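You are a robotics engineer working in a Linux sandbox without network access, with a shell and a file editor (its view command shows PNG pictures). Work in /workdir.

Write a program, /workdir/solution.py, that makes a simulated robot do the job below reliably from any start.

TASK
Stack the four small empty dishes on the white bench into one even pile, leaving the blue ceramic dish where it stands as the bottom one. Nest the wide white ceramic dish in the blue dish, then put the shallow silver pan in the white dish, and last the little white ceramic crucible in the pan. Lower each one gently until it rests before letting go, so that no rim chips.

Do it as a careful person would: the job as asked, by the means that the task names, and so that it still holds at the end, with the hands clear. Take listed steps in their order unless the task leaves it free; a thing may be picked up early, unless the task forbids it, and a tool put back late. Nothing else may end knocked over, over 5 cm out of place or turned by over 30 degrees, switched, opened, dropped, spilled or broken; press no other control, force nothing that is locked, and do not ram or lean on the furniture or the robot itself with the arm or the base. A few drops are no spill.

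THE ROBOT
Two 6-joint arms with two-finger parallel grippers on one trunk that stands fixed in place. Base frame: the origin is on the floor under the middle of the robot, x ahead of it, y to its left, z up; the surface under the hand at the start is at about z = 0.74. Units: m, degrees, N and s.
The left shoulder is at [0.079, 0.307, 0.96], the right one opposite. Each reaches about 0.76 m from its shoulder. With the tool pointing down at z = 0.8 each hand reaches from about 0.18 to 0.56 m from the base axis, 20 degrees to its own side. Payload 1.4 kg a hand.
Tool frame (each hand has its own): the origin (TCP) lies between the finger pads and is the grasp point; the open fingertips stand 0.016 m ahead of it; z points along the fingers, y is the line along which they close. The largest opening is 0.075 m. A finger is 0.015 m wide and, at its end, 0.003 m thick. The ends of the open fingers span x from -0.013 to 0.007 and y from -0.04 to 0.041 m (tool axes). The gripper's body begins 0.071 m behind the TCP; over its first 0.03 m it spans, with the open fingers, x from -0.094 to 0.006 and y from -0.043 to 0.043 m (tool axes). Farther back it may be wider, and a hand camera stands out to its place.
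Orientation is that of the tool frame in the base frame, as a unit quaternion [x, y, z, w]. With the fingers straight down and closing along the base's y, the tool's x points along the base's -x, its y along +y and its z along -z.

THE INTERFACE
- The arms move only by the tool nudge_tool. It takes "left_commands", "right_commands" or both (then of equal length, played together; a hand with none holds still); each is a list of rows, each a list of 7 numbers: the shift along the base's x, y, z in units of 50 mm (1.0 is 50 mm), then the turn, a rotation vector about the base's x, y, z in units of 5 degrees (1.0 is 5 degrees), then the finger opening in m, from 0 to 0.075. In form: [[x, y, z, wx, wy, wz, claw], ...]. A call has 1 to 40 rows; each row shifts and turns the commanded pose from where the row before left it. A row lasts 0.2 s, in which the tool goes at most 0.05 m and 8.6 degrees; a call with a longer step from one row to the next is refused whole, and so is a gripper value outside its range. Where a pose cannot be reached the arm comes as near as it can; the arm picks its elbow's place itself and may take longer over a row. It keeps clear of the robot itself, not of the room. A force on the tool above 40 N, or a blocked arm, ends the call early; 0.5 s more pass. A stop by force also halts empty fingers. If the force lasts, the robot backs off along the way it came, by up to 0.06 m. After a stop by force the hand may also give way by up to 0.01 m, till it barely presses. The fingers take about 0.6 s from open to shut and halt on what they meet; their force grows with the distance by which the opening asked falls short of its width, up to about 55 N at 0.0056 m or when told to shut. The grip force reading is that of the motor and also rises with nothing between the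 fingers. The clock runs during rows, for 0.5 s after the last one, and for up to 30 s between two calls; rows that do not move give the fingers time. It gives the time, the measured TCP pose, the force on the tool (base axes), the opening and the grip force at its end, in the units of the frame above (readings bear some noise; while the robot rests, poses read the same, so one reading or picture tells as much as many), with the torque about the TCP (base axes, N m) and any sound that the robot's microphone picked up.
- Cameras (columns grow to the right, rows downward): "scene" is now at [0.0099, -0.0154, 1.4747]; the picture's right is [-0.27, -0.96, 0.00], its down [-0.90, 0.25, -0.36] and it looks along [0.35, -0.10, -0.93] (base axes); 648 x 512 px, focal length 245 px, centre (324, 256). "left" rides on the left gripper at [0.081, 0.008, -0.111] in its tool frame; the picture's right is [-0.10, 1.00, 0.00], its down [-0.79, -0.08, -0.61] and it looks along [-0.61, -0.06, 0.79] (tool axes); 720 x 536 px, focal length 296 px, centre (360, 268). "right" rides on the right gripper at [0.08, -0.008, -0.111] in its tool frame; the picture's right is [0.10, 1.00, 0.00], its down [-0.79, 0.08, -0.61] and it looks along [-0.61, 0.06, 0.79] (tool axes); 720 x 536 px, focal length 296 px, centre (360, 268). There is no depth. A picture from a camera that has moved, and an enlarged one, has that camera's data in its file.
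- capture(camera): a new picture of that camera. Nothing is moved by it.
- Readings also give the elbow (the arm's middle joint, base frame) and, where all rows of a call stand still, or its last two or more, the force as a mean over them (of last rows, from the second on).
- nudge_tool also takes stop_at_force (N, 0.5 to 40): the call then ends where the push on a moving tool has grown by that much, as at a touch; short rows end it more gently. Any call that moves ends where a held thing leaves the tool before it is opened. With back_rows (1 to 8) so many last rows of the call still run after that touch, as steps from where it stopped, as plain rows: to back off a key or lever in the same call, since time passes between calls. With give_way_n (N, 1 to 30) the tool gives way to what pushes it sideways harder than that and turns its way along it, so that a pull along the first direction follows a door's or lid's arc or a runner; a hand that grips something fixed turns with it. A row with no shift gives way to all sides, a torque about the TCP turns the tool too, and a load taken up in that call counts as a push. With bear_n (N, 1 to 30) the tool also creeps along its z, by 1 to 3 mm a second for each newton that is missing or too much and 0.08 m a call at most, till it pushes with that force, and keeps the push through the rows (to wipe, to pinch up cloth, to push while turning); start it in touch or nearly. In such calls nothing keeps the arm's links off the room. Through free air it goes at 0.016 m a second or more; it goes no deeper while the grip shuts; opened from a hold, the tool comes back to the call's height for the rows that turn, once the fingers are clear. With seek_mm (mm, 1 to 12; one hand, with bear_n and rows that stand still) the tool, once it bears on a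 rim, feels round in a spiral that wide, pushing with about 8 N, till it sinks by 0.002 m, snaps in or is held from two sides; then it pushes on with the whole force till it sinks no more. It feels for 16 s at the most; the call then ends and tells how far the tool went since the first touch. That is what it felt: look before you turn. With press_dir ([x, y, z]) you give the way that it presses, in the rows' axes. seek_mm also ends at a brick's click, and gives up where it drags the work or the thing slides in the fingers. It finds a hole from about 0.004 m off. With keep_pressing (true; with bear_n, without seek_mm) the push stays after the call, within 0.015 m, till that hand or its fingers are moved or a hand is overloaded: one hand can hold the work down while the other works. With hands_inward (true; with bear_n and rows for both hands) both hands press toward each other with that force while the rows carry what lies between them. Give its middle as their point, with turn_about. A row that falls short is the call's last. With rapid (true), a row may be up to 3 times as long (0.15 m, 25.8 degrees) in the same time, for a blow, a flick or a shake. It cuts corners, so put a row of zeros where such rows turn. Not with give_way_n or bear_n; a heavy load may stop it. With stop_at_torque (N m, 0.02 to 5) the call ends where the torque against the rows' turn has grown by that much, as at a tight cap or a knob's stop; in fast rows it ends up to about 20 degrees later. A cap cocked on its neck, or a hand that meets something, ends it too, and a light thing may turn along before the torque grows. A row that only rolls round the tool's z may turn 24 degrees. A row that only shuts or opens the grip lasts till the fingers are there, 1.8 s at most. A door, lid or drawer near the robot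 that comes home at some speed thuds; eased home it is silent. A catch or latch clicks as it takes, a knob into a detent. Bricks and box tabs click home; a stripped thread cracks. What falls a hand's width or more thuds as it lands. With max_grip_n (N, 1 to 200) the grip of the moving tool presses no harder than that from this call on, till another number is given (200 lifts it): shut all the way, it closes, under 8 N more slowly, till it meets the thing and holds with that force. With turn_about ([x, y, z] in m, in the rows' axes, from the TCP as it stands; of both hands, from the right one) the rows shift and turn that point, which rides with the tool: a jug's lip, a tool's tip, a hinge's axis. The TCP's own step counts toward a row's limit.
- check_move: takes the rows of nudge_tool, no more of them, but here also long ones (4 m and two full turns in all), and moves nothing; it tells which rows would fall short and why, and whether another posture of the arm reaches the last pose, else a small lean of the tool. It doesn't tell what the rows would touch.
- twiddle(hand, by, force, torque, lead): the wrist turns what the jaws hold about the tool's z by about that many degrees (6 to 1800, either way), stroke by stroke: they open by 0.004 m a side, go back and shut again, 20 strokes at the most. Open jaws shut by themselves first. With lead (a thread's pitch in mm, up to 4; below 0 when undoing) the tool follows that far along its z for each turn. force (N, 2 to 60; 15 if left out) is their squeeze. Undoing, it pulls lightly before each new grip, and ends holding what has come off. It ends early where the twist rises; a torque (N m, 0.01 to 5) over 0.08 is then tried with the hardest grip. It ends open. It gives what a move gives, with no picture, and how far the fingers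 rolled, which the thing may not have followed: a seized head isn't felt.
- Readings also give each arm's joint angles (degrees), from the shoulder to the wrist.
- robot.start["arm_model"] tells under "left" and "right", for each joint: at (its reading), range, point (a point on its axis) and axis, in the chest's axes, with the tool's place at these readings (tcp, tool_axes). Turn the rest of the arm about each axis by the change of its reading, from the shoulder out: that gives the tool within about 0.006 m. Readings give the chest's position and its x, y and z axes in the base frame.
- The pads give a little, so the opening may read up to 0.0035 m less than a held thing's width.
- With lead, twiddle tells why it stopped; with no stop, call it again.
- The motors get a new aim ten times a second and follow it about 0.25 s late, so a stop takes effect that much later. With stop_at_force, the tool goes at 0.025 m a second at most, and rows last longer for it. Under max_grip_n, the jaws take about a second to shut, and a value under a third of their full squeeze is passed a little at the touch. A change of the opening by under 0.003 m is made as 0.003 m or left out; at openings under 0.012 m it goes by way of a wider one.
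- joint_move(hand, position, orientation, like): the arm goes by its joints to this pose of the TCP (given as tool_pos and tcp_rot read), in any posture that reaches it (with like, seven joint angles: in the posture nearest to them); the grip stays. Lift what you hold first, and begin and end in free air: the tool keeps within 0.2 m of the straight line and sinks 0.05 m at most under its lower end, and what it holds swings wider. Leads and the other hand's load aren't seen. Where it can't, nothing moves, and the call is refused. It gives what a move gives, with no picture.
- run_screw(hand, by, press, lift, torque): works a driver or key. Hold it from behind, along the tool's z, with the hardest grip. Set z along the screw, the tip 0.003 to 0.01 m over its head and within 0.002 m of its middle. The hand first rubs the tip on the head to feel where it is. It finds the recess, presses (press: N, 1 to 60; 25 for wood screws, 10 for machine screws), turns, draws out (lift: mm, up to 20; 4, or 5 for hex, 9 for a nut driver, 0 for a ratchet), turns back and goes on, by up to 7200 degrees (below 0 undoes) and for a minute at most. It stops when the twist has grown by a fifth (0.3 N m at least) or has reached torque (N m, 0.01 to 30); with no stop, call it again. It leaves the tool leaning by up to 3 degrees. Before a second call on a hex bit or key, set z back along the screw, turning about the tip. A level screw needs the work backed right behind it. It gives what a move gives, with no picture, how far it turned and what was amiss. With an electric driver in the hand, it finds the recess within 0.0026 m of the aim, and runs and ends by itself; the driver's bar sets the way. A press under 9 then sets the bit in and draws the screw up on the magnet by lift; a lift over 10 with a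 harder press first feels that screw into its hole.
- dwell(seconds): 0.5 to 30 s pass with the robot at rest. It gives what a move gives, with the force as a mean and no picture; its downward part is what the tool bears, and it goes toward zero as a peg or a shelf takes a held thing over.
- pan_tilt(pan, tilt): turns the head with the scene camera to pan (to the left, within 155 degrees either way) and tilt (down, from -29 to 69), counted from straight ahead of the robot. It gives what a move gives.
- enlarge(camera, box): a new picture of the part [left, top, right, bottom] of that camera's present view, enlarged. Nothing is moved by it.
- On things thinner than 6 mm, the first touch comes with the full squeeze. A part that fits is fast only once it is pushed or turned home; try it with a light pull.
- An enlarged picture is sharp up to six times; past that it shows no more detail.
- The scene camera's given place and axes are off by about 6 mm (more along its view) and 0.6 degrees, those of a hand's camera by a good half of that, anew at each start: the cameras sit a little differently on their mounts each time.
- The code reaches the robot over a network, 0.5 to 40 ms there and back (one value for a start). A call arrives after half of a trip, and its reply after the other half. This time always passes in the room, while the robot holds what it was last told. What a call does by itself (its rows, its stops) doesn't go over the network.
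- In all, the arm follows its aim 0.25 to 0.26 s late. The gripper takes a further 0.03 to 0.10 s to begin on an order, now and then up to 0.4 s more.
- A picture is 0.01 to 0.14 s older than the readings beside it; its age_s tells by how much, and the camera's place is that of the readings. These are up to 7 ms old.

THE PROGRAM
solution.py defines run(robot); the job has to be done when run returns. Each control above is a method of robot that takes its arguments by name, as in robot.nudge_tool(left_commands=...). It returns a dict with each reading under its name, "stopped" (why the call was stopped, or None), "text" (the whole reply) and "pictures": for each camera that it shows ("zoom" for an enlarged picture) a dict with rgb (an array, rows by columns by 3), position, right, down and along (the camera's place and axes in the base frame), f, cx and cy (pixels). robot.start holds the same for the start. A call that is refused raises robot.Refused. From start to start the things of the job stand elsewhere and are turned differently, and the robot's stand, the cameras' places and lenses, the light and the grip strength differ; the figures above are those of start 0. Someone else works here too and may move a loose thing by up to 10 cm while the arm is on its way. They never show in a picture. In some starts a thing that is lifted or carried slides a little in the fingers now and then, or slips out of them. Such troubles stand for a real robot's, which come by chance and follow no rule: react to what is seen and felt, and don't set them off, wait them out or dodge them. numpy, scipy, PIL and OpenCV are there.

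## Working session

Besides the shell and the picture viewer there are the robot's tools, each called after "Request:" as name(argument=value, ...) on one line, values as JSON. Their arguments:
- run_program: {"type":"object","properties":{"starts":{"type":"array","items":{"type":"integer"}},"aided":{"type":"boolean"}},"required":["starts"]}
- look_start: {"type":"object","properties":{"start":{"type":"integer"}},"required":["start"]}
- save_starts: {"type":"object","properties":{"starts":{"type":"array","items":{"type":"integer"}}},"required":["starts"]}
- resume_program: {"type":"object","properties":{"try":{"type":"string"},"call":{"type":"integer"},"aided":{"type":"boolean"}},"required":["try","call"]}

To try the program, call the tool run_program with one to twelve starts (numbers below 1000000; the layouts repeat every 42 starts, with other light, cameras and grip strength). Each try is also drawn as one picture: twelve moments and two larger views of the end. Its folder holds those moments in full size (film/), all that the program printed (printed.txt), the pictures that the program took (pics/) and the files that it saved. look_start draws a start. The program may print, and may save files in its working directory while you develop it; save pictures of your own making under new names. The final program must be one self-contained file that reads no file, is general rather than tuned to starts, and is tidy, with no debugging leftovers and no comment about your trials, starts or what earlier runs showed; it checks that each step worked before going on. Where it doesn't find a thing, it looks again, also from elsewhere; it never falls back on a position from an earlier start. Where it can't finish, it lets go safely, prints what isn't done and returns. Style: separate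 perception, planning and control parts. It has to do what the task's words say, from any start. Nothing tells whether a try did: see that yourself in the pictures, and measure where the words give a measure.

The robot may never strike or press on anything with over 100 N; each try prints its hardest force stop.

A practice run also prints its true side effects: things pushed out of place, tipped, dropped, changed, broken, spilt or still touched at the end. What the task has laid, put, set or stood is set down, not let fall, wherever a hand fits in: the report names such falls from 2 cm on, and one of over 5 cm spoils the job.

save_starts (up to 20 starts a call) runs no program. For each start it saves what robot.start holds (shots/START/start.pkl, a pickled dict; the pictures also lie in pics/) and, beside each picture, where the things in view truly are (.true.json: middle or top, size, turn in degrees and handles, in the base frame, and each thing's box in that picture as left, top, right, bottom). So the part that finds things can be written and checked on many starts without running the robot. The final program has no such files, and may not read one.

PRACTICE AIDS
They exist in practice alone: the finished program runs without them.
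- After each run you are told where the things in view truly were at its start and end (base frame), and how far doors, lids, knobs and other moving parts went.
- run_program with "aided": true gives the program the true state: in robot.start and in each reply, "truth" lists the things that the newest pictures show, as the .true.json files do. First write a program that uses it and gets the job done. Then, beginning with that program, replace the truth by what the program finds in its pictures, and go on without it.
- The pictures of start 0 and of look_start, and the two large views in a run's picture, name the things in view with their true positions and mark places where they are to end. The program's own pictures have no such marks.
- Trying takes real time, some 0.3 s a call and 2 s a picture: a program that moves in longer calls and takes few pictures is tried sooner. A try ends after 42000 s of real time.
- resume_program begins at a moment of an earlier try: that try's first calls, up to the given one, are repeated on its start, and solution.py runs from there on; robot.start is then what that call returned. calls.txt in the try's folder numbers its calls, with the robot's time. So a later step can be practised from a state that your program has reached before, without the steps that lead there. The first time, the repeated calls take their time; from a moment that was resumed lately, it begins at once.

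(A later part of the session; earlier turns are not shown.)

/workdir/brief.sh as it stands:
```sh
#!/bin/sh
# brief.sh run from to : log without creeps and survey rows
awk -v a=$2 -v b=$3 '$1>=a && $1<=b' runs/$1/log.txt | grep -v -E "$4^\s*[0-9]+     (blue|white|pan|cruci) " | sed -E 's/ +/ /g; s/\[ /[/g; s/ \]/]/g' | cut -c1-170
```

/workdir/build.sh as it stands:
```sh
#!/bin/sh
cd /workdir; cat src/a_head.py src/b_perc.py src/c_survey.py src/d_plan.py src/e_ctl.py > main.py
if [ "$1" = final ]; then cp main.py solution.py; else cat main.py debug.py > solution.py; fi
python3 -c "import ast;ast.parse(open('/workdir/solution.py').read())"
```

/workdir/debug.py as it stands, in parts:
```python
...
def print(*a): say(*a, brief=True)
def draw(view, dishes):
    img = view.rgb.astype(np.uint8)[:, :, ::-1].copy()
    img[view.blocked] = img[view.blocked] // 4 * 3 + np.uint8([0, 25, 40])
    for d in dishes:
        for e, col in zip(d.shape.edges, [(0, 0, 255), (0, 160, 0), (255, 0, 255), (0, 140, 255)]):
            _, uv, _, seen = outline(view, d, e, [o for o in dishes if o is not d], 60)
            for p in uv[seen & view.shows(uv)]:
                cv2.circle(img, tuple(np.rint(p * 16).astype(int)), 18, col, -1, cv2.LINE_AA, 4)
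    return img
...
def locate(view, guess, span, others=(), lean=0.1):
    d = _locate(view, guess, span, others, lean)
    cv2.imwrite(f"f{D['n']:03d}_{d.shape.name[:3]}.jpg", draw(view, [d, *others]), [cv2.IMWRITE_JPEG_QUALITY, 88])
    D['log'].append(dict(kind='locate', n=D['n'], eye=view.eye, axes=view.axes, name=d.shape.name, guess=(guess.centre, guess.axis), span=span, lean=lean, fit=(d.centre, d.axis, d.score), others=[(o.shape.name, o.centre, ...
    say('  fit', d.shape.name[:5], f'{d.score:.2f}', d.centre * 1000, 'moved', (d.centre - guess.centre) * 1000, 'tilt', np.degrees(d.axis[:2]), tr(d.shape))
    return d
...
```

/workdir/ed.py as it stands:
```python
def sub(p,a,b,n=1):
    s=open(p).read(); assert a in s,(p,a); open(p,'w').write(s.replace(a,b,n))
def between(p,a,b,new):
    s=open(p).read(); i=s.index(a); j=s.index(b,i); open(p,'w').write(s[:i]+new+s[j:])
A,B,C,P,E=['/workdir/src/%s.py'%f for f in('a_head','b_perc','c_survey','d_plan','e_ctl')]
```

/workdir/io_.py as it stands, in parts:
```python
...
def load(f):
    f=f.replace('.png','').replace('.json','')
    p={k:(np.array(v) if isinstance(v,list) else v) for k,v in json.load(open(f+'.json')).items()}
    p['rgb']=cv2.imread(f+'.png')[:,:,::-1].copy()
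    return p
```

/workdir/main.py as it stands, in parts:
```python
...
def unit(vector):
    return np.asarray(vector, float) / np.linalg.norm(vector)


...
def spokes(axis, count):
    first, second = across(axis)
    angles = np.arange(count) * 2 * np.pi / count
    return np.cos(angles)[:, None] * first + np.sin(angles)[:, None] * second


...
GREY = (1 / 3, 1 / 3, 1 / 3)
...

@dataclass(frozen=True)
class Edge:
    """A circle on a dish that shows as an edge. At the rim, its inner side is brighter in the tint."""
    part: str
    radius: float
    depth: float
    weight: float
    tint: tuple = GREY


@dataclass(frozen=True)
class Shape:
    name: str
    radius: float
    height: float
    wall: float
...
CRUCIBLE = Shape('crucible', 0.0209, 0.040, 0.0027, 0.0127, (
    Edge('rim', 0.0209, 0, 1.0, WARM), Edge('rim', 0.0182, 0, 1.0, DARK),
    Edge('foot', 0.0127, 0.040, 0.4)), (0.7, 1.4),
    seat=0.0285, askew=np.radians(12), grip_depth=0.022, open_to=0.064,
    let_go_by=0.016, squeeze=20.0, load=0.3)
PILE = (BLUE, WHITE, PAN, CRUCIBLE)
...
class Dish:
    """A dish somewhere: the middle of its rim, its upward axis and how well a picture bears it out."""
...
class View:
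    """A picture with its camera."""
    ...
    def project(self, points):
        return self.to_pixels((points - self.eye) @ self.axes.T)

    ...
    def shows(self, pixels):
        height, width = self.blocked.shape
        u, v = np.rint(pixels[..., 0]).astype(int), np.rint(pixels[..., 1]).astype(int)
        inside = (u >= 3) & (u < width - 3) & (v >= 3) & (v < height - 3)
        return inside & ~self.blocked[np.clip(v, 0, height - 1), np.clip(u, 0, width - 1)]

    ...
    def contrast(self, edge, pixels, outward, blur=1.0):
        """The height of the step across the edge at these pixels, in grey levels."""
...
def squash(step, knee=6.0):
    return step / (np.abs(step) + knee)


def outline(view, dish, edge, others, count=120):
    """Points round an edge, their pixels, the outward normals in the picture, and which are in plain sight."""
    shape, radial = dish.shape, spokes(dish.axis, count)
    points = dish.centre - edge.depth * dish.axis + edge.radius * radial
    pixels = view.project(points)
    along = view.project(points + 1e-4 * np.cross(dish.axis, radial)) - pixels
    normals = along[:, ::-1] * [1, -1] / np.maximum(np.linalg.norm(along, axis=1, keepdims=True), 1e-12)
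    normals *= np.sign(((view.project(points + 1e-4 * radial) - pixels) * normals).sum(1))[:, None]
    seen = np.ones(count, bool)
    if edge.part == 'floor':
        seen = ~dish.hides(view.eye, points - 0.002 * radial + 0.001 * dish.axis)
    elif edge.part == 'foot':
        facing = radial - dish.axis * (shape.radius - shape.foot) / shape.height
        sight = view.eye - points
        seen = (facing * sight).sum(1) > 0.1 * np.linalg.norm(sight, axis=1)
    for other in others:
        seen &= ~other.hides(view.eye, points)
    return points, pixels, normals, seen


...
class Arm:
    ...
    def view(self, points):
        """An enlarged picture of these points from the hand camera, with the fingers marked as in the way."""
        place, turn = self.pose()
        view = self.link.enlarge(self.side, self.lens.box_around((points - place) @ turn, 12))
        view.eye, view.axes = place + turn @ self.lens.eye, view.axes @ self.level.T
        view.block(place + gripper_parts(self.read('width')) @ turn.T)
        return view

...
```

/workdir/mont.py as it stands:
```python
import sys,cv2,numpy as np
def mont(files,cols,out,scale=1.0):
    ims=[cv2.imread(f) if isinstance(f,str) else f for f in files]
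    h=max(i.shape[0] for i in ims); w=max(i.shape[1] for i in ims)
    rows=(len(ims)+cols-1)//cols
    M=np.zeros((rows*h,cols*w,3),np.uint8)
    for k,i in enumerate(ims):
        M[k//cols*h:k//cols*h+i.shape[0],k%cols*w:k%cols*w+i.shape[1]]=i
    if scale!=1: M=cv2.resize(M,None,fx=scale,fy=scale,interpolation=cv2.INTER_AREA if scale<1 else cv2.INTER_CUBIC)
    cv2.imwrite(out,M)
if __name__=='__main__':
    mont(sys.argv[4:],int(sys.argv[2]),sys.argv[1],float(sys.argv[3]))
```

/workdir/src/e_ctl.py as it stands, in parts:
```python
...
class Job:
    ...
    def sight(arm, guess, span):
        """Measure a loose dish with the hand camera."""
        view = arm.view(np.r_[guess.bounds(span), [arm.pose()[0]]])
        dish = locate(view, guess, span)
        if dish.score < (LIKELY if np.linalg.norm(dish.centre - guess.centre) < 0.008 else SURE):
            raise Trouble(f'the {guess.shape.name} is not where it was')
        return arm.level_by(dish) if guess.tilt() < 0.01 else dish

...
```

Request:
resume_program(try="015_start4", call=56, aided=true)

```text
start 4: the program ran to its end; ended at 79 s after 26 calls; force stops 0; side effects: kept pan is still touched; picture: runs/016_start4/film.png
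truly, at the start (base frame, m): etching dish middle [0.494, -0.036, 0.755], turned -64.0 degrees; rinsing dish middle [0.58, -0.218, 0.76], turned -174.0 degrees; weighing pan middle [0.524, -0.5, 0.748], turned -172.0 degrees; crucible middle [0.435, 0.142, 0.76], turned 148.0 degrees; upper grip lever middle [0.642, -0.378, 0.922], turned to 0.0 degrees (shut 0.0, open 55.0); upper right grip jaw middle [0.688, -0.295, 0.995], slid to 0.0 (shut 0.0, open 0.003); upper left grip jaw middle [0.688, -0.264, 0.995], slid to 0.0 (shut 0.0, open 0.003); lower grip lever middle [0.642, -0.181, 0.872], turned to 0.0 degrees (shut 0.0, open 55.0); lower right grip jaw middle [0.688, -0.295, 0.859], slid to 0.0 (shut 0.0, open 0.003); lower left grip jaw middle [0.688, -0.264, 0.859], slid to 0.0 (shut 0.0, open 0.003); sanding disc middle [0.685, 0.495, 0.965], turned to 0.0 degrees (shut 0.0, open 360.0); test speed dial middle [0.558, -0.706, 0.852], turned to 120.0 degrees (shut 0.0, open 240.0); belt tension lever middle [0.742, 0.305, 0.944], turned to -0.0 degrees (shut 0.0, open 40.0); crosshead middle [0.692, -0.285, 1.219], slid to -0.0 (shut 0.0, open 0.28)
truly, at the end (base frame, m): etching dish middle [0.58, -0.219, 0.781], turned -65.0 degrees; rinsing dish middle [0.58, -0.219, 0.76], turned -173.0 degrees; weighing pan middle [0.536, -0.503, 0.748], turned -172.0 degrees; crucible middle [0.435, 0.142, 0.76], turned 148.0 degrees; test speed dial middle [0.558, -0.706, 0.852], turned to 120.0 degrees (shut 0.0, open 240.0); upper grip lever middle [0.642, -0.378, 0.922], turned to 0.0 degrees (shut 0.0, open 55.0); lower right grip jaw middle [0.688, -0.295, 0.859], slid to 0.0 (shut 0.0, open 0.003); lower left grip jaw middle [0.688, -0.264, 0.859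], slid to 0.0 (shut 0.0, open 0.003); upper right grip jaw middle [0.688, -0.295, 0.995], slid to 0.0 (shut 0.0, open 0.003); lower grip lever middle [0.642, -0.181, 0.872], turned to 0.0 degrees (shut 0.0, open 55.0); upper left grip jaw middle [0.688, -0.264, 0.995], slid to 0.0 (shut 0.0, open 0.003); spare power adapter middle [0.745, -0.815, 0.745], turned 85.0 degrees
truly, parts that move: upper grip lever turns from 0 (shut) to 55 (open) degrees: 0 at the start, 0 to 0 on the way, 0 at the end; upper right grip jaw slides from 0 (shut) to 3 (open) mm: 0 at the start, 0 to 0 on the way, 0 at the end; upper left grip jaw slides from 0 (shut) to 3 (open) mm: 0 at the start, 0 to 0 on the way, 0 at the end; lower grip lever turns from 0 (shut) to 55 (open) degrees: 0 at the start, 0 to 0 on the way, 0 at the end; lower right grip jaw slides from 0 (shut) to 3 (open) mm: 0 at the start, 0 to 0 on the way, 0 at the end; lower left grip jaw slides from 0 (shut) to 3 (open) mm: 0 at the start, 0 to 0 on the way, 0 at the end; sanding disc turns from 0 (shut) to 360 (open) degrees: 0 at the start, 0 to 0 on the way, 0 at the end; test speed dial turns from 0 (shut) to 240 (open) degrees: 120 at the start, 120 to 120 on the way, 120 at the end
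0 [0.4671, -0.4996, 0.7866] [-1.7, 0.2, 1.3] [0.524, -0.5, 0.748] 0
1 [0.4672, -0.4998, 0.7847] [-3.5, 2.2, 2.1] [0.524, -0.5, 0.748] 0
2 [0.4671, -0.4992, 0.7805] [-2.9, 1.6, 0.6] [0.524, -0.5, 0.748] 0
3 [0.4673, -0.4989, 0.777] [-3.8, 2.4, 1.6] [0.524, -0.5, 0.748] 0
4 [0.468, -0.4996, 0.7744] [-3.8, 1.9, 0.9] [0.524, -0.5, 0.748] 0
5 [0.4691, -0.5001, 0.7722] [-3.2, 1.7, 0.6] [0.524, -0.5, 0.748] 0
6 [0.4702, -0.5002, 0.7698] [-2.0, 1.0, 1.4] [0.524, -0.5, 0.748] 0
7 [0.4711, -0.5015, 0.7694] [-6.5, 3.9, 4.4] [0.525, -0.501, 0.748] 0
8 [0.4727, -0.5018, 0.769] [-3.8, 2.5, 3.9] [0.526, -0.501, 0.748] 0
9 [0.4757, -0.5025, 0.7685] [-2.7, 1.1, 5.2] [0.53, -0.502, 0.748] 0
10 [0.4775, -0.5032, 0.7684] [-4.5, 3.0, 5.3] [0.531, -0.502, 0.748] 0
11 [0.4787, -0.5035, 0.7681] [-6.0, 3.0, 7.1] [0.533, -0.503, 0.748] 0
12 [0.4821, -0.5039, 0.7676] [-6.2, 3.7, 7.9] [0.536, -0.503, 0.748] 0
```

```bash
cd /workdir && for r in 014_start21 014_start3 014_start6; do echo == $r; awk '/PLAN pan/{f=1} f{print} /fingers \(0.0, 7/{if(f){getline;getline;print;exit}}' runs/$r/log.txt | sed -E 's/ +/ /g; s/\[ /[/g; s/ \]/]/g' | cut -c1-120; done; cat shots/4/pics/000_scene.true.json | python3 -c "
import json,sys
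d=json.load(sys.stdin)
for t in (d if isinstance(d,list) else d['things']):
    if t['name'] in('weighing pan','etching dish'): print(t)"
```

```text
== 014_start21
 48 PLAN pan right 0.99 [0. -19.] [-12. 0.] 
 50 fit pan 0.65 [474.1 -320.7 753.6] moved [4.1 13.7 0.1] tilt [0.5 -0.] T[472. -324. 748.] foot 0.74 tilt 0
 51 creep z 783.4 err [-0.6 0.1 -1.8] [0.3 0.3 -0.2] F [3.1, -0.8, 0.9] w 0.016
 52 fit pan 0.62 [474.4 -318.2 754.2] moved [-0.3 2.6 0.2] tilt [0. 0.1] T[472. -324. 748.] foot 0.74 tilt 0
 53 creep z 761.6 err [-0.6 0.2 0.3] [0.1 0.3 -0.2] F [-2.5, -0.6, 1.2] w 0.016
 54 fit pan 0.60 [474.3 -318.6 754.2] moved [-0.1 -0.5 -0.1] tilt [-0.1 0.] T[472. -324. 748.] foot 0.74 tilt 0
 55 fingers (0.0, 7) 0.0015 59.0
 57 fit pan 0.53 [470.6 -314.1 782.3] moved [-4.9 5.1 1.9] tilt [0.6 0.7] T[469. -317. 773.] foot 0.765 tilt 0
== 014_start3
 54 PLAN pan right 0.99 [0. -19.] [0. 12.] 
 56 fit pan 0.61 [517.3 -196.8 744.1] moved [-4.4 -11.3 -9.4] tilt [3.4 -0.5] T[522. -184. 748.] foot 0.74 tilt 0
 57 creep z 775.1 err [-4.4 -1.8 -3.2] [-0.5 0.8 -0.5] F [-0.7, -0.1, 1.2] w 0.0156
 58 creep z 775.2 err [-3.3 -1.9 -3.1] [-0.5 0.9 -0.2] F [-1.6, -0.9, -1.2] w 0.0156
 59 creep z 776.6 err [-1.1 -1. -1.7] [-0.4 0.2 0.] F [0.0, 1.0, -0.1] w 0.0156
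 60 fit pan 0.60 [521.8 -197.2 747.6] moved [-0.7 0.2 0.5] tilt [-0.1 -0.] T[522. -184. 748.] foot 0.74 tilt 0
 61 creep z 755.6 err [0.8 0.6 1.] [0.2 -0.1 -0.3] F [-4.3, -1.2, 1.9] w 0.0156
 62 creep z 754.0 err [0.3 0.2 -0.6] [0.1 0. -0.3] F [-0.7, 0.5, 1.6] w 0.0156
 63 fit pan 0.58 [521.6 -196.7 747.4] moved [-0.1 0.5 -0.1] tilt [0.1 -0.] T[522. -184. 748.] foot 0.74 tilt 0
 64 fingers (0.0, 7) 0.0018 55.0
 66 fit pan 0.56 [517.3 -203.9 773.6] moved [-4.6 -7.2 2.1] tilt [0.2 -0.] T[519. -190. 772.] foot 0.763 tilt 1
== 014_start6
 46 PLAN pan right 0.93 [0. 19.] [12. 24.] 
 48 fit pan 0.67 [369.3 -384.8 763.] moved [-1.5 -25.7 9.5] tilt [-5.2 4.7] T[367. -367. 748.] foot 0.74 tilt 0
 49 creep z 788.2 err [-2.6 4.1 -1.1] [1. 0.5 0.1] F [-0.9, 0.6, 1.9] w 0.0158
 50 creep z 790.6 err [0.3 -0.7 1.3] [0. 0.1 0.2] F [0.2, 0.6, -3.5] w 0.0158
 51 fit pan 0.65 [360.4 -381.2 760.8] moved [-2.2 -2.4 2.6] tilt [0.2 0.4] T[367. -367. 748.] foot 0.74 tilt 0
 52 creep z 767.3 err [-2.1 2.1 -0.8] [0.7 -0.1 0.1] F [-1.1, 0.1, 2.3] w 0.0158
 53 creep z 769.7 err [1.2 -1.1 1.6] [-0.1 -0.4 -0.1] F [-0.9, 0.4, -3.9] w 0.0158
 54 creep z 767.9 err [2. -1.3 -0.2] [-0.7 -0.1 0.1] F [-2.6, 0.1, 3.4] w 0.0158
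 55 fit pan 0.61 [360.8 -377.8 760.6] moved [0.3 3.2 -0.4] tilt [0. -0.2] T[368. -366. 748.] foot 0.74 tilt 0
 56 creep z 767.4 err [-1.6 -0.2 -0.3] [-0.3 0.3 0.1] F [1.3, -1.8, -2.4] w 0.0158
 57 creep z 766.5 err [-1.4 0.3 -1.2] [0. 0.4 0.] F [-2.1, 0.7, 1.1] w 0.0158
 58 creep z 769.3 err [1.7 0.1 1.6] [-0.1 -0.2 -0.1] F [-1.8, -0.7, -2.6] w 0.0158
 59 fit pan 0.59 [361.6 -377.3 761.8] moved [0.7 0.5 1.2] tilt [-0.1 -0.1] T[368. -366. 748.] foot 0.74 tilt 0
 60 fingers (0.0, 7) 0.0017 55.8
 62 fit pan 0.52 [361. -376.7 788.1] moved [-2.5 1.2 0.1] tilt [-1.5 0.4] T[367. -365. 774.] foot 0.765 tilt 1
{'name': 'etching dish', 'centre': [0.494, -0.036, 0.755], 'size': [0.12, 0.117, 0.031], 'yaw': -64.0, 'tilt': 0, 'foot_top_z': [0.74, 0.771], 'box': [261, 265, 305, 305]}
{'name': 'weighing pan', 'centre': [0.524, -0.5, 0.748], 'size': [0.09, 0.09, 0.015], 'yaw': -172.0, 'tilt': 0, 'foot_top_z': [0.74, 0.755], 'box': [422, 234, 445, 258]}
```

```bash
cd /workdir && cat > solution.py <<'EOF'
import numpy as np
def run(robot):
    def go(x,z,n=1):
        return robot.nudge_tool(right_commands=[[x/50/n,0,z/50/n,0,0,0,0.016]]*n)
    def probe(name,n):
        go(0,-18,3); out=[]
        for k in range(n):
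            a=go(0,-2.5); out.append((round(a['right_tool_pos'][0]*1000),round(a['right_tool_pos'][2]*1000,1)))
        print(name,out)
        go(0,18+2.5*n,4)
    go(40,0,3); probe('middle',9)
    go(-75,0,4); probe('bench',10)
EOF
```

```text
(no output)
```

Request:
resume_program(try="015_start4", call=56)

```text
start 4: the program ran to its end; ended at 90 s after 25 calls; force stops 0; side effects: none; picture: runs/017_start4/film.png
truly, at the start (base frame, m): etching dish middle [0.494, -0.036, 0.755], turned -64.0 degrees; rinsing dish middle [0.58, -0.218, 0.76], turned -174.0 degrees; weighing pan middle [0.524, -0.5, 0.748], turned -172.0 degrees; crucible middle [0.435, 0.142, 0.76], turned 148.0 degrees; upper grip lever middle [0.642, -0.378, 0.922], turned to 0.0 degrees (shut 0.0, open 55.0); upper right grip jaw middle [0.688, -0.295, 0.995], slid to 0.0 (shut 0.0, open 0.003); upper left grip jaw middle [0.688, -0.264, 0.995], slid to 0.0 (shut 0.0, open 0.003); lower grip lever middle [0.642, -0.181, 0.872], turned to 0.0 degrees (shut 0.0, open 55.0); lower right grip jaw middle [0.688, -0.295, 0.859], slid to 0.0 (shut 0.0, open 0.003); lower left grip jaw middle [0.688, -0.264, 0.859], slid to 0.0 (shut 0.0, open 0.003); sanding disc middle [0.685, 0.495, 0.965], turned to 0.0 degrees (shut 0.0, open 360.0); test speed dial middle [0.558, -0.706, 0.852], turned to 120.0 degrees (shut 0.0, open 240.0); belt tension lever middle [0.742, 0.305, 0.944], turned to -0.0 degrees (shut 0.0, open 40.0); crosshead middle [0.692, -0.285, 1.219], slid to -0.0 (shut 0.0, open 0.28)
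truly, at the end (base frame, m): etching dish middle [0.58, -0.219, 0.781], turned -65.0 degrees; rinsing dish middle [0.58, -0.219, 0.76], turned -173.0 degrees; weighing pan middle [0.524, -0.5, 0.748], turned -172.0 degrees; crucible middle [0.435, 0.142, 0.76], turned 148.0 degrees; test speed dial middle [0.558, -0.706, 0.852], turned to 120.0 degrees (shut 0.0, open 240.0); upper grip lever middle [0.642, -0.378, 0.922], turned to 0.0 degrees (shut 0.0, open 55.0); tensile tester main switch middle [0.557, -0.78, 0.848], turned to -0.0 degrees (shut 0.0, open 90.0); lower right grip jaw middle [0.688, -0.295, 0.859], slid to 0.0 (shut 0.0, open 0.003); lower left grip jaw middle [0.688, -0.264, 0.859], slid to 0.0 (shut 0.0, open 0.003); load indicator middle [0.603, -0.825, 0.753], turned -92.0 degrees; upper right grip jaw middle [0.688, -0.295, 0.995], slid to 0.0 (shut 0.0, open 0.003); lower grip lever middle [0.642, -0.181, 0.872], turned to 0.0 degrees (shut 0.0, open 55.0); upper left grip jaw middle [0.688, -0.264, 0.995], slid to 0.0 (shut 0.0, open 0.003); spare power adapter middle [0.745, -0.815, 0.745], turned 85.0 degrees
truly, parts that move: upper grip lever turns from 0 (shut) to 55 (open) degrees: 0 at the start, 0 to 0 on the way, 0 at the end; upper right grip jaw slides from 0 (shut) to 3 (open) mm: 0 at the start, 0 to 0 on the way, 0 at the end; upper left grip jaw slides from 0 (shut) to 3 (open) mm: 0 at the start, 0 to 0 on the way, 0 at the end; lower grip lever turns from 0 (shut) to 55 (open) degrees: 0 at the start, 0 to 0 on the way, 0 at the end; lower right grip jaw slides from 0 (shut) to 3 (open) mm: 0 at the start, 0 to 0 on the way, 0 at the end; lower left grip jaw slides from 0 (shut) to 3 (open) mm: 0 at the start, 0 to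 0 on the way, 0 at the end; sanding disc turns from 0 (shut) to 360 (open) degrees: 0 at the start, 0 to 0 on the way, 0 at the end; test speed dial turns from 0 (shut) to 240 (open) degrees: 120 at the start, 120 to 120 on the way, 120 at the end
middle [(510, 780.9), (510, 778.0), (510, 774.4), (511, 773.4), (511, 770.8), (510, 767.2), (510, 765.5), (510, 765.2), (510, 764.9)]
bench [(436, 777.6), (436, 775.4), (436, 772.0), (436, 769.9), (436, 767.4), (436, 765.6), (435, 762.2), (435, 761.0), (435, 760.7), (435, 760.6)]
```

```bash
cd /workdir && for r in 014_start21 014_start3 014_start6; do echo == $r; grep -B7 -A8 "RELEASE pan" runs/$r/log.txt | grep -v -E "follow|fit (white|cruci)|SURVEY" | sed -E 's/ +/ /g; s/\[ /[/g; s/ \]/]/g' | cut -c1-120; done;  ./brief.sh 014_start3 150 175 'creep|'
```

```text
== 014_start21
 68 creep z 792.4 err [1.5 0.7 1.1] [-0. -0.4 0.1] F [-1.9, -0.6, 1.2] w 0.0015
 69 creep z 790.0 err [-1. -0.9 0.2] [-0.3 0.1 -0.] F [-0.3, 0.2, 2.0] w 0.0015
 70 creep z 789.2 err [1.7 -0.4 0.9] [0. -0.4 -0.1] F [0.6, 0.7, 3.2] w 0.0015
 71 creep z 788.9 err [2.3 1. 2.1] [-0.3 -0.5 0.5] F [1.4, 1.7, 3.8] w 0.0015
 72 fit pan 0.64 [470.3 -158.5 781.5] moved [0.1 0.1 -0.] tilt [-0.6 0.3] T[470. -165. 776.] foot 0.767 tilt 1
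 72 held [-8.4 -38.1 20.8] [0.5 -18.4] level [-0.4 -0.2 -0.] rel [0.7 0.5 -12.] true [1. 1. -11.2]
 72 RELEASE pan T[470. -165. 776.] foot 0.767 tilt 1
 74 fingers (0.0055, 5) 0.0053 0.1
 75 creep z 826.2 err [2. -0.2 1.7] [0. -0.7 0.3] F [2.7, 1.5, -1.3] w 0.0053
 82 fit pan 0.58 [473.2 -177.2 774.9] moved [9.9 -1.2 -7.6] tilt [-0.8 1.4] T[475. -165. 775.] foot 0.767 tilt 1
 82 blue 0.00 [463.3 -176. 780.] 0.0 T[469. -166. 760.] foot 0.74 tilt 0
 82 white 0.69 [463.3 -176. 794.] 0.0 T[469. -166. 779.] foot 0.762 tilt 1
== 014_start3
 95 creep z 790.8 err [0.7 1.3 2.3] [0.1 -0.1 -0.1] F [2.4, 0.6, 1.2] w 0.0018
 96 creep z 790.4 err [1.2 1.6 3.4] [0.2 -0.3 -0.] F [0.0, 0.3, 1.4] w 0.0018
 97 creep z 788.7 err [3.5 0.3 3.2] [0.5 -0.7 -0.2] F [3.2, 2.6, 1.1] w 0.0018
 98 creep z 788.1 err [4.1 2.5 4.1] [0.4 -1. -0.] F [-2.9, -2.8, 1.6] w 0.0018
 99 fit pan 0.66 [585.5 -54.6 781.7] moved [0.1 0.2 -0.3] tilt [-1. -0.5] T[584. -41. 782.] foot 0.773 tilt 2
 99 held [2.4 -38.2 20.1] [0.3 -18.1] level [-0. -2.6 -0.] rel [1.6 1.3 -8.3] true [1. 2. -8.2]
 99 RELEASE pan T[584. -41. 782.] foot 0.773 tilt 2
101 fingers (0.0058, 5) 0.0056 0.0
102 creep z 824.2 err [1.3 0.3 -1.] [0. 0.1 0.2] F [7.6, 3.6, -1.1] w 0.0056
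109 fit pan 0.56 [587.6 -40.1 787.1] moved [3.8 3.4 4.6] tilt [-0. 0.1] T[589. -40. 779.] foot 0.77 tilt 1
109 blue 0.00 [583.8 -43.5 780.] 0.0 T[582. -43. 760.] foot 0.74 tilt 0
109 white 0.69 [583.8 -43.5 794.] 0.0 T[582. -43. 782.] foot 0.766 tilt 1
== 014_start6
 80 creep z 802.7 err [0.3 1. 0.5] [0.2 -0.2 -0.] F [-1.6, -1.0, 2.1] w 0.0017
 81 creep z 801.7 err [1.4 0.5 1.] [0.3 -0.3 -0.2] F [-3.6, -0.9, 2.1] w 0.0017
 82 creep z 801.7 err [1.5 -0.1 2.5] [0.3 -0.3 -0.2] F [-1.8, -0.1, 3.4] w 0.0017
 83 creep z 801.6 err [2.8 1.2 3.9] [0.2 -0.6 -0.2] F [-0.5, -1.1, 3.1] w 0.0017
 84 fit pan 0.57 [487.3 -170.8 794.2] moved [0.5 0.1 -0.4] tilt [-0.8 -0.1] T[491. -178. 778.] foot 0.768 tilt 2
 84 held [-0.5 38.7 21.1] [0.1 18.2] level [1.1 8.1 -0.2] rel [2. 0.8 -9.] true [5. 1. -10.2]
 84 RELEASE pan T[491. -178. 778.] foot 0.768 tilt 2
 86 fingers (0.0057, 5) 0.0055 0.0
 87 creep z 837.4 err [2. -0.2 0.2] [-0.3 -0.5 -0.2] F [2.8, 1.3, -3.0] w 0.0055
 94 fit pan 0.54 [500.2 -171.1 777.1] moved [11. 1.4 -5.4] tilt [-0.1 -0.2] T[494. -176. 776.] foot 0.768 tilt 1
 94 blue 0.00 [489.2 -172.5 780.] 0.0 T[487. -179. 760.] foot 0.74 tilt 0
 94 white 0.66 [489.2 -172.5 794.] 0.0 T[487. -179. 780.] foot 0.764 tilt 1
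150 fit cruci 0.61 [504.1 54.1 771.2] moved [4. -9.8 -8.8] tilt [2.1 0.1] T[500. 64. 760.] foot 0.74 tilt 0
153 fit cruci 0.44 [503.1 54.9 775.1] moved [-3.9 0.7 3.6] tilt [-1.1 -0.1] T[500. 64. 760.] foot 0.74 tilt 0
157 fit cruci 0.41 [503.1 56.2 774.2] moved [0.5 1.4 -0.4] tilt [0.7 -0.] T[500. 64. 760.] foot 0.74 tilt 0
158 fingers (0.0, 7) 0.0388 16.1
160 fit cruci 0.25 [499.6 46.3 798.5] moved [-3.1 -8.7 2.1] tilt [-5.1 0.4] T[499. 62. 772.] foot 0.752 tilt 0
169 RELEASE crucible T[501. 65. 760.] foot 0.74 tilt 1
171 fingers (0.0544, 5) 0.0544 0.0
173 Looking again: the crucible is not in the fingers.
```

```bash
cd /workdir && R=runs/014_start3; S=runs/014_start6; ls $S/f*_cru.jpg | tr '\n' ' '; python3 mont.py v/a.jpg 3 0.7 $R/f150_cru.jpg $R/f157_cru.jpg $R/f160_cru.jpg $(ls $S/f*_cru.jpg | sed -n '4p;6p;14p')
```

```text
runs/014_start6/f094_cru.jpg runs/014_start6/f101_cru.jpg runs/014_start6/f103_cru.jpg runs/014_start6/f106_cru.jpg runs/014_start6/f109_cru.jpg runs/014_start6/f111_cru.jpg runs/014_start6/f114_cru.jpg runs/014_start6/f132_cru.jpg runs/014_start6/f134_cru.jpg runs/014_start6/f136_cru.jpg runs/014_start6/f138_cru.jpg runs/014_start6/f141_cru.jpg runs/014_start6/f143_cru.jpg runs/014_start6/f146_cru.jpg runs/014_start6/f148_cru.jpg runs/014_start6/f150_cru.jpg runs/014_start6/f153_cru.jpg runs/014_start6/f157_cru.jpg runs/014_start6/f161_cru.jpg runs/014_start6/f166_cru.jpg runs/014_start6/f170_cru.jpg runs/014_start6/f176_cru.jpg runs/014_start6/f179_cru.jpg runs/014_start6/f185_cru.jpg runs/014_start6/f195_cru.jpg 
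```

View /workdir/v/a.jpg

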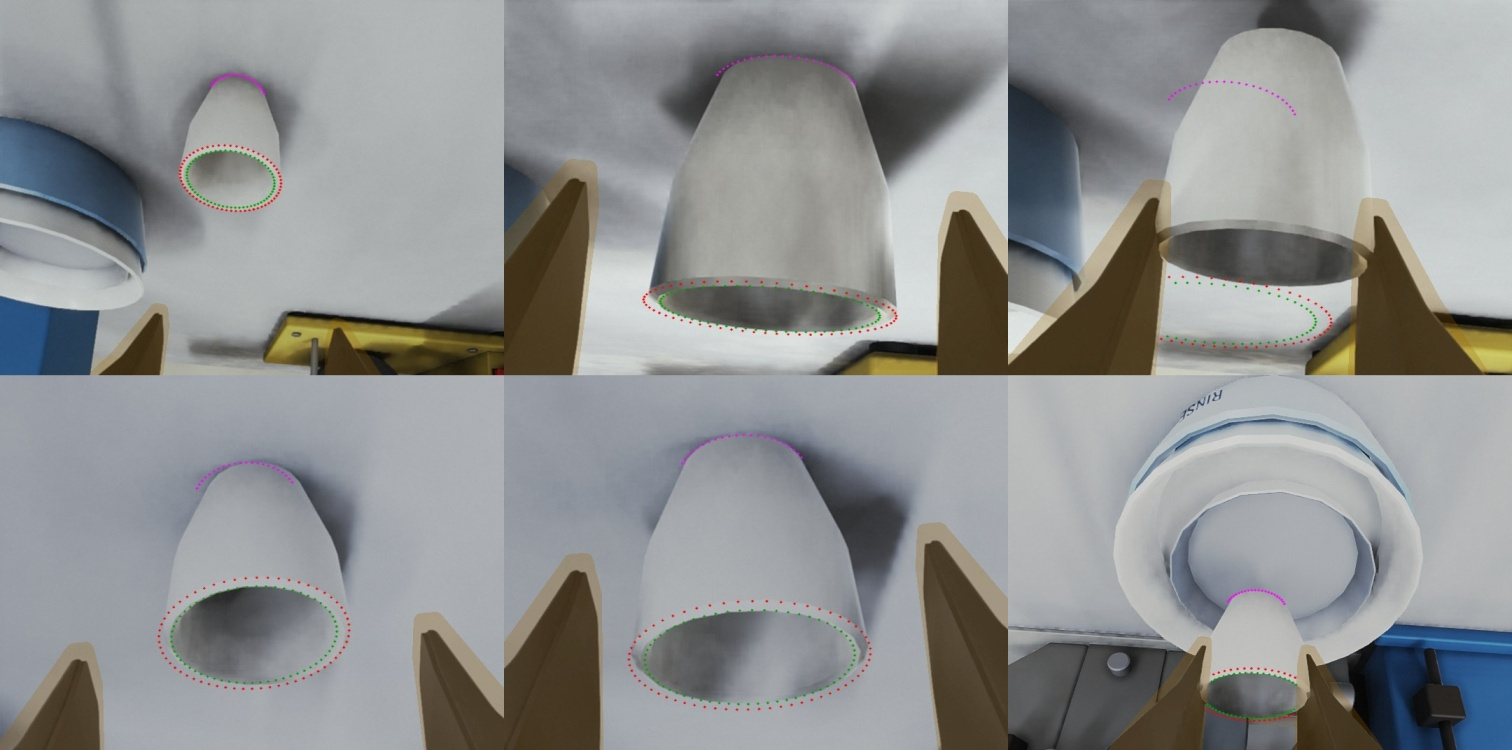

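```bash
cd /workdir && cat > lg.py <<'EOF'
import pickle,glob,cv2,numpy as np,main
from main import *
SH={s.name:s for s in PILE}
def logged(run,name=None,hand=True):
    calls=[l.split() for l in open(f'runs/{run}/calls.txt') if l[0].isdigit()]
    ns=[int(c[0]) for c in calls if c[3]=='enlarge']; files=sorted(glob.glob(f'runs/{run}/pics/*_zoom.png'))
    assert len(ns)==len(files),(run,len(ns),len(files))
    F=dict(zip(ns,files))
    for e in pickle.load(open(f'runs/{run}/log.pkl','rb')):
        if e['kind']!='locate' or (name and e['name']!=name) or (e['eye'][2]<1.3)!=hand: continue
        rgb=cv2.imread(F[e['n']])[:,:,::-1]
        v=View(dict(rgb=rgb,position=e['eye'],right=e['axes'][0],down=e['axes'][1],along=e['axes'][2],f=e['f'],cx=e['middle'][0]+.5,cy=e['middle'][1]+.5))
        v.blocked=np.unpackbits(e['blocked'])[:v.blocked.size].reshape(v.blocked.shape).astype(bool)
        s=SH[e['name']]
        yield e,v,Dish(s,*e['guess']),Dish(s,*e['fit'])
def draw(view,dishes):
    img=view.rgb.astype(np.uint8)[:,:,::-1].copy()
    for d in dishes:
        for e,col in zip(d.shape.edges,[(0,0,255),(0,160,0),(255,0,255),(0,140,255),(255,100,0),(0,0,0)]):
            _,uv,_,seen=outline(view,d,e,[o for o in dishes if o is not d],60)
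            for p in uv[seen&view.shows(uv)]: cv2.circle(img,tuple(np.rint(p*16).astype(int)),20,col,-1,cv2.LINE_AA,4)
    return img
EOF
cat > t13.py <<'EOF'
from lg import *
np.set_printoptions(precision=1,suppress=True,linewidth=200)
R=[]
ds=np.arange(2,40,2)*1e-3; rs=np.arange(10,24,.1)*1e-3
acc=np.zeros((len(ds),len(rs)))
for run in('014_start6','014_start21','014_start3','012_start0'):
  for e,v,g,d in logged(run,'crucible'):
    if d.score<.5: continue
    for i,dep in enumerate(ds):
        c=d.centre-dep*d.axis; ee=v.eye-c; h=ee-(ee@d.axis)*d.axis; a=unit(h); b=np.cross(d.axis,a)
        slope=.1 if dep<.02 else .33
        for s in(-1,1):
            co=(rs+slope*(ee@d.axis))/np.linalg.norm(h); rad=co[:,None]*a+s*np.sqrt(1-co**2)[:,None]*b
            P=v.project(c+rs[:,None]*rad); n=unit(P[-1]-P[0])
            acc[i]+=squash(v.contrast(Edge('foot',0,0,1),P,n),20)
print(np.c_[ds*1e3,rs[acc.argmax(1)]*1e3].T)
EOF
./build.sh; python3 t13.py
```

```text
[[ 2.   4.   6.   8.  10.  12.  14.  16.  18.  20.  22.  24.  26.  28.  30.  32.  34.  36.  38. ]
 [17.  16.1 13.9 13.8 11.8 13.6 19.7 19.5 19.4 19.2 18.4 17.9 17.2 16.5 15.8 15.1 14.4 13.7 13. ]]
```

```bash
cd /workdir && cat > e3.py <<'EOF'
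from ed import *
between(A,"@dataclass(frozen=True)\nclass Edge:","@dataclass(frozen=True)\nclass Shape",'''@dataclass(frozen=True)
class Edge:
    """A circle on a dish that shows as an edge, or the side outline from there down to a second circle.

    At the rim, the edge's inner side is brighter in the tint.
    """
    part: str
    radius: float
    depth: float
    weight: float
    tint: tuple = GREY
    down_to: tuple = None


''')
sub(A,"    Edge('foot', 0.0127, 0.040, 0.4)), (0.7, 1.4),","""    Edge('foot', 0.0126, 0.040, 0.8), Edge('side', 0.0205, 0.003, 0.2, down_to=(0.0194, 0.019)),
    Edge('side', 0.0191, 0.020, 0.25, down_to=(0.0128, 0.039))), (0.7, 1.4),""")
between(B,"def outline(","    seen = np.ones(count, bool)",'''def side_lines(eye, dish, edge, count):
    """Points down both sides of a conical wall where the line of sight grazes it, with the ways out and along."""
    (radius, depth), sight = edge.down_to, eye - dish.centre + edge.depth * dish.axis
    slope, level = (edge.radius - radius) / (depth - edge.depth), sight - (sight @ dish.axis) * dish.axis
    cos = min((edge.radius + slope * sight @ dish.axis) / np.linalg.norm(level), 0.9)
    sides = np.repeat([-1, 1], count // 2)[:, None] * np.cross(dish.axis, unit(level))
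    radial = cos * unit(level) + np.sqrt(1 - cos ** 2) * sides
    along = -dish.axis - slope * radial
    down = np.abs(np.linspace(-1, 1, count))[:, None] * (depth - edge.depth)
    return dish.centre - edge.depth * dish.axis + edge.radius * radial + down * along, radial, along


def outline(view, dish, edge, others, count=120):
    """Points along an edge, their pixels, the outward normals in the picture, and which are in plain sight."""
    shape = dish.shape
    if edge.down_to:
        points, radial, along = side_lines(view.eye, dish, edge, count)
    else:
        radial = spokes(dish.axis, count)
        points, along = dish.centre - edge.depth * dish.axis + edge.radius * radial, np.cross(dish.axis, radial)
    pixels = view.project(points)
    along = view.project(points + 1e-4 * along) - pixels
    normals = along[:, ::-1] * [1, -1] / np.maximum(np.linalg.norm(along, axis=1, keepdims=True), 1e-12)
    normals *= np.sign(((view.project(points + 1e-4 * radial) - pixels) * normals).sum(1))[:, None]
''')
sub('debug.py',"(0, 140, 255)]","(0, 140, 255), (255, 100, 0)]")
EOF
python3 e3.py; ./build.sh
cat > t14.py <<'EOF'
from lg import *
import sys
from mont import mont
np.set_printoptions(precision=1,suppress=True,linewidth=200)
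def variant(name):
    if name=='unsigned':
        e=list(CRUCIBLE.edges); e[0]=replace(e[0],part='lip'); return replace(CRUCIBLE,edges=tuple(e))
    return CRUCIBLE
ims=[]
for run in sys.argv[1:]:
  for e,v,g,d in logged(run,'crucible'):
    out=[]
    for n in('signed','unsigned'):
        f=locate(v,replace(g,shape=variant(n)),e['span'],lean=e['lean'])
        out.append(f"{f.score:.2f} {(f.centre-d.centre)*1e3} {np.degrees(f.axis[:2])}")
    if d.score<.47: print(run[4:],e['n'],f'{d.score:.2f}',np.degrees(d.axis[:2]),'|',' | '.join(out)); ims.append(draw(v,[f]))
mont(ims[:12],4,'v/a.jpg',.5)
EOF
python3 t14.py 014_start3 014_start21 012_start21 012_start0 014_start6 | sed -E 's/ +/ /g; s/\[ /[/g; s/ \]/]/g'
```

```text
start3 124 0.47 [-0.6 2.9] | 0.52 [1.2 0.3 -0.6] [-1.2 2.3] | 0.64 [3.8 0.1 -2.7] [0.2 2.2]
start3 153 0.44 [-1.1 -0.1] | 0.48 [0. 0. -0.] [-1.1 -0.2] | 0.63 [3. 0.1 -1.7] [0.2 -0.3]
start3 157 0.41 [0.7 -0.] | 0.46 [0.6 0.3 -0.1] [0.6 -0.3] | 0.61 [1.7 0.4 -0.6] [1.3 -0.3]
start3 160 0.25 [-5.1 0.4] | 0.25 [4.1 2.9 -1.5] [-3.7 -1.3] | 0.27 [1.8 3.5 -0.4] [-5. -0.2]
start3 183 0.43 [-1. 0.1] | 0.47 [0.2 0.2 -0.1] [-1. -0.] | 0.62 [3. 0.2 -1.7] [0.3 -0.1]
start3 185 0.41 [0.7 -0.4] | 0.46 [0.7 0.5 -0.2] [0.6 -0.3] | 0.59 [1.9 0.5 -0.6] [1.3 -0.4]
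start3 189 0.42 [0.7 -0.5] | 0.48 [0.6 0.3 -0.8] [-1.9 -0.3] | 0.58 [0.5 0.3 -0.2] [1.2 -0.9]
start3 198 0.45 [0.1 0.1] | 0.50 [0.4 0.1 -0.1] [0.1 0.2] | 0.74 [0.9 0.6 -0.2] [1. 1.2]
start3 203 0.47 [-0.6 -0.3] | 0.49 [-8. -1.8 1.4] [0. 0.2] | 0.74 [0.4 0.2 -0.] [0.3 0.8]
start21 87 0.46 [-1.3 0.3] | 0.51 [-0.3 0.2 0.1] [-0.7 -0.8] | 0.64 [1.7 2.2 -1.5] [0.2 0.2]
start21 89 0.45 [0.4 -1.] | 0.48 [0.2 0.2 -0.2] [0.4 -1.] | 0.63 [3. 2.6 -2.4] [1.8 0.2]
start21 93 0.47 [0.9 1.5] | 0.52 [0.9 1.2 -0.4] [1.1 1.1] | 0.59 [1. 1.3 -0.5] [1.1 1.]
start21 103 0.47 [-2.3 1.1] | 0.51 [0.5 -2. -0.5] [-2.9 -0.3] | 0.61 [1.1 -2. -0.3] [-1. -0.1]
start21 107 0.45 [1.4 0.8] | 0.51 [0.9 -1.9 0.1] [2.8 -1.4] | 0.58 [0.8 -1.7 0.2] [2.8 -1.]
start21 109 0.43 [1.5 -2.5] | 0.49 [0.2 -0. -0.1] [1.5 -2.4] | 0.59 [0.7 0.5 -0.3] [1.6 -1.3]
start21 113 0.44 [-0. 0.4] | 0.50 [0.1 -0.1 -0.] [-0. 0.4] | 0.60 [0.5 0.6 -0.2] [0.3 2.5]
start21 117 0.43 [0.4 -0.3] | 0.48 [1. -0.4 -0.2] [0.4 0.] | 0.53 [0.8 -0.4 0.1] [1.4 0.2]
start21 122 0.41 [0.4 -0.1] | 0.45 [4.3 -0.6 -0.8] [0. -0.1] | 0.54 [3.9 -0.6 -0.5] [1. 0.]
start21 271 0.43 [0.3 -0.8] | 0.47 [0.4 0.6 -0.3] [0.4 -1.] | 0.64 [3.1 2.8 -2.4] [1.7 0.1]
start21 293 0.46 [0.3 -0.4] | 0.51 [0.3 -0. -0.1] [0.4 -0.3] | 0.58 [0.4 -0. -0.2] [0.4 -0.3]
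start21 297 0.47 [0.2 -0.6] | 0.49 [0.8 -0.6 -0.3] [0.3 0.3] | 0.52 [0.9 -0.6 -0.3] [0.3 0.6]
start21 303 0.42 [3. 0.6] | 0.43 [20.7 2.4 -4.9] [0.9 -0.1] | 0.50 [20.5 1.2 -4.7] [1.7 -1.3]
start0 148 0.46 [0.3 0.5] | 0.51 [0.2 0.2 -0.1] [0.3 0.2] | 0.65 [2.9 0.5 -2.1] [1.6 0.2]
start6 103 0.47 [-1.2 1.7] | 0.48 [0.7 0.5 -0.2] [-2.3 -0.1] | 0.59 [4.3 0.4 -3.5] [-1. -0.1]
start6 106 0.43 [-0.7 0.6] | 0.49 [2.5 0.6 -2.2] [-0.1 -1.7] | 0.56 [2.9 0.6 -2.5] [0.1 -1.7]
start6 109 0.44 [-0.8 -2.1] | 0.50 [0.5 0.1 -0.3] [-0.8 -2.5] | 0.62 [3.5 0.2 -2.5] [0.6 -2.4]
start6 111 0.40 [0. -0.3] | 0.47 [0.4 0. -0.2] [0. -0.3] | 0.58 [3.2 -0.1 -2.3] [1.4 -0.4]
start6 136 0.42 [-0. -0.] | 0.48 [-3.7 -0.3 3.2] [-1.3 -0.1] | 0.57 [-0.2 -0. 0.1] [0.2 0.]
```

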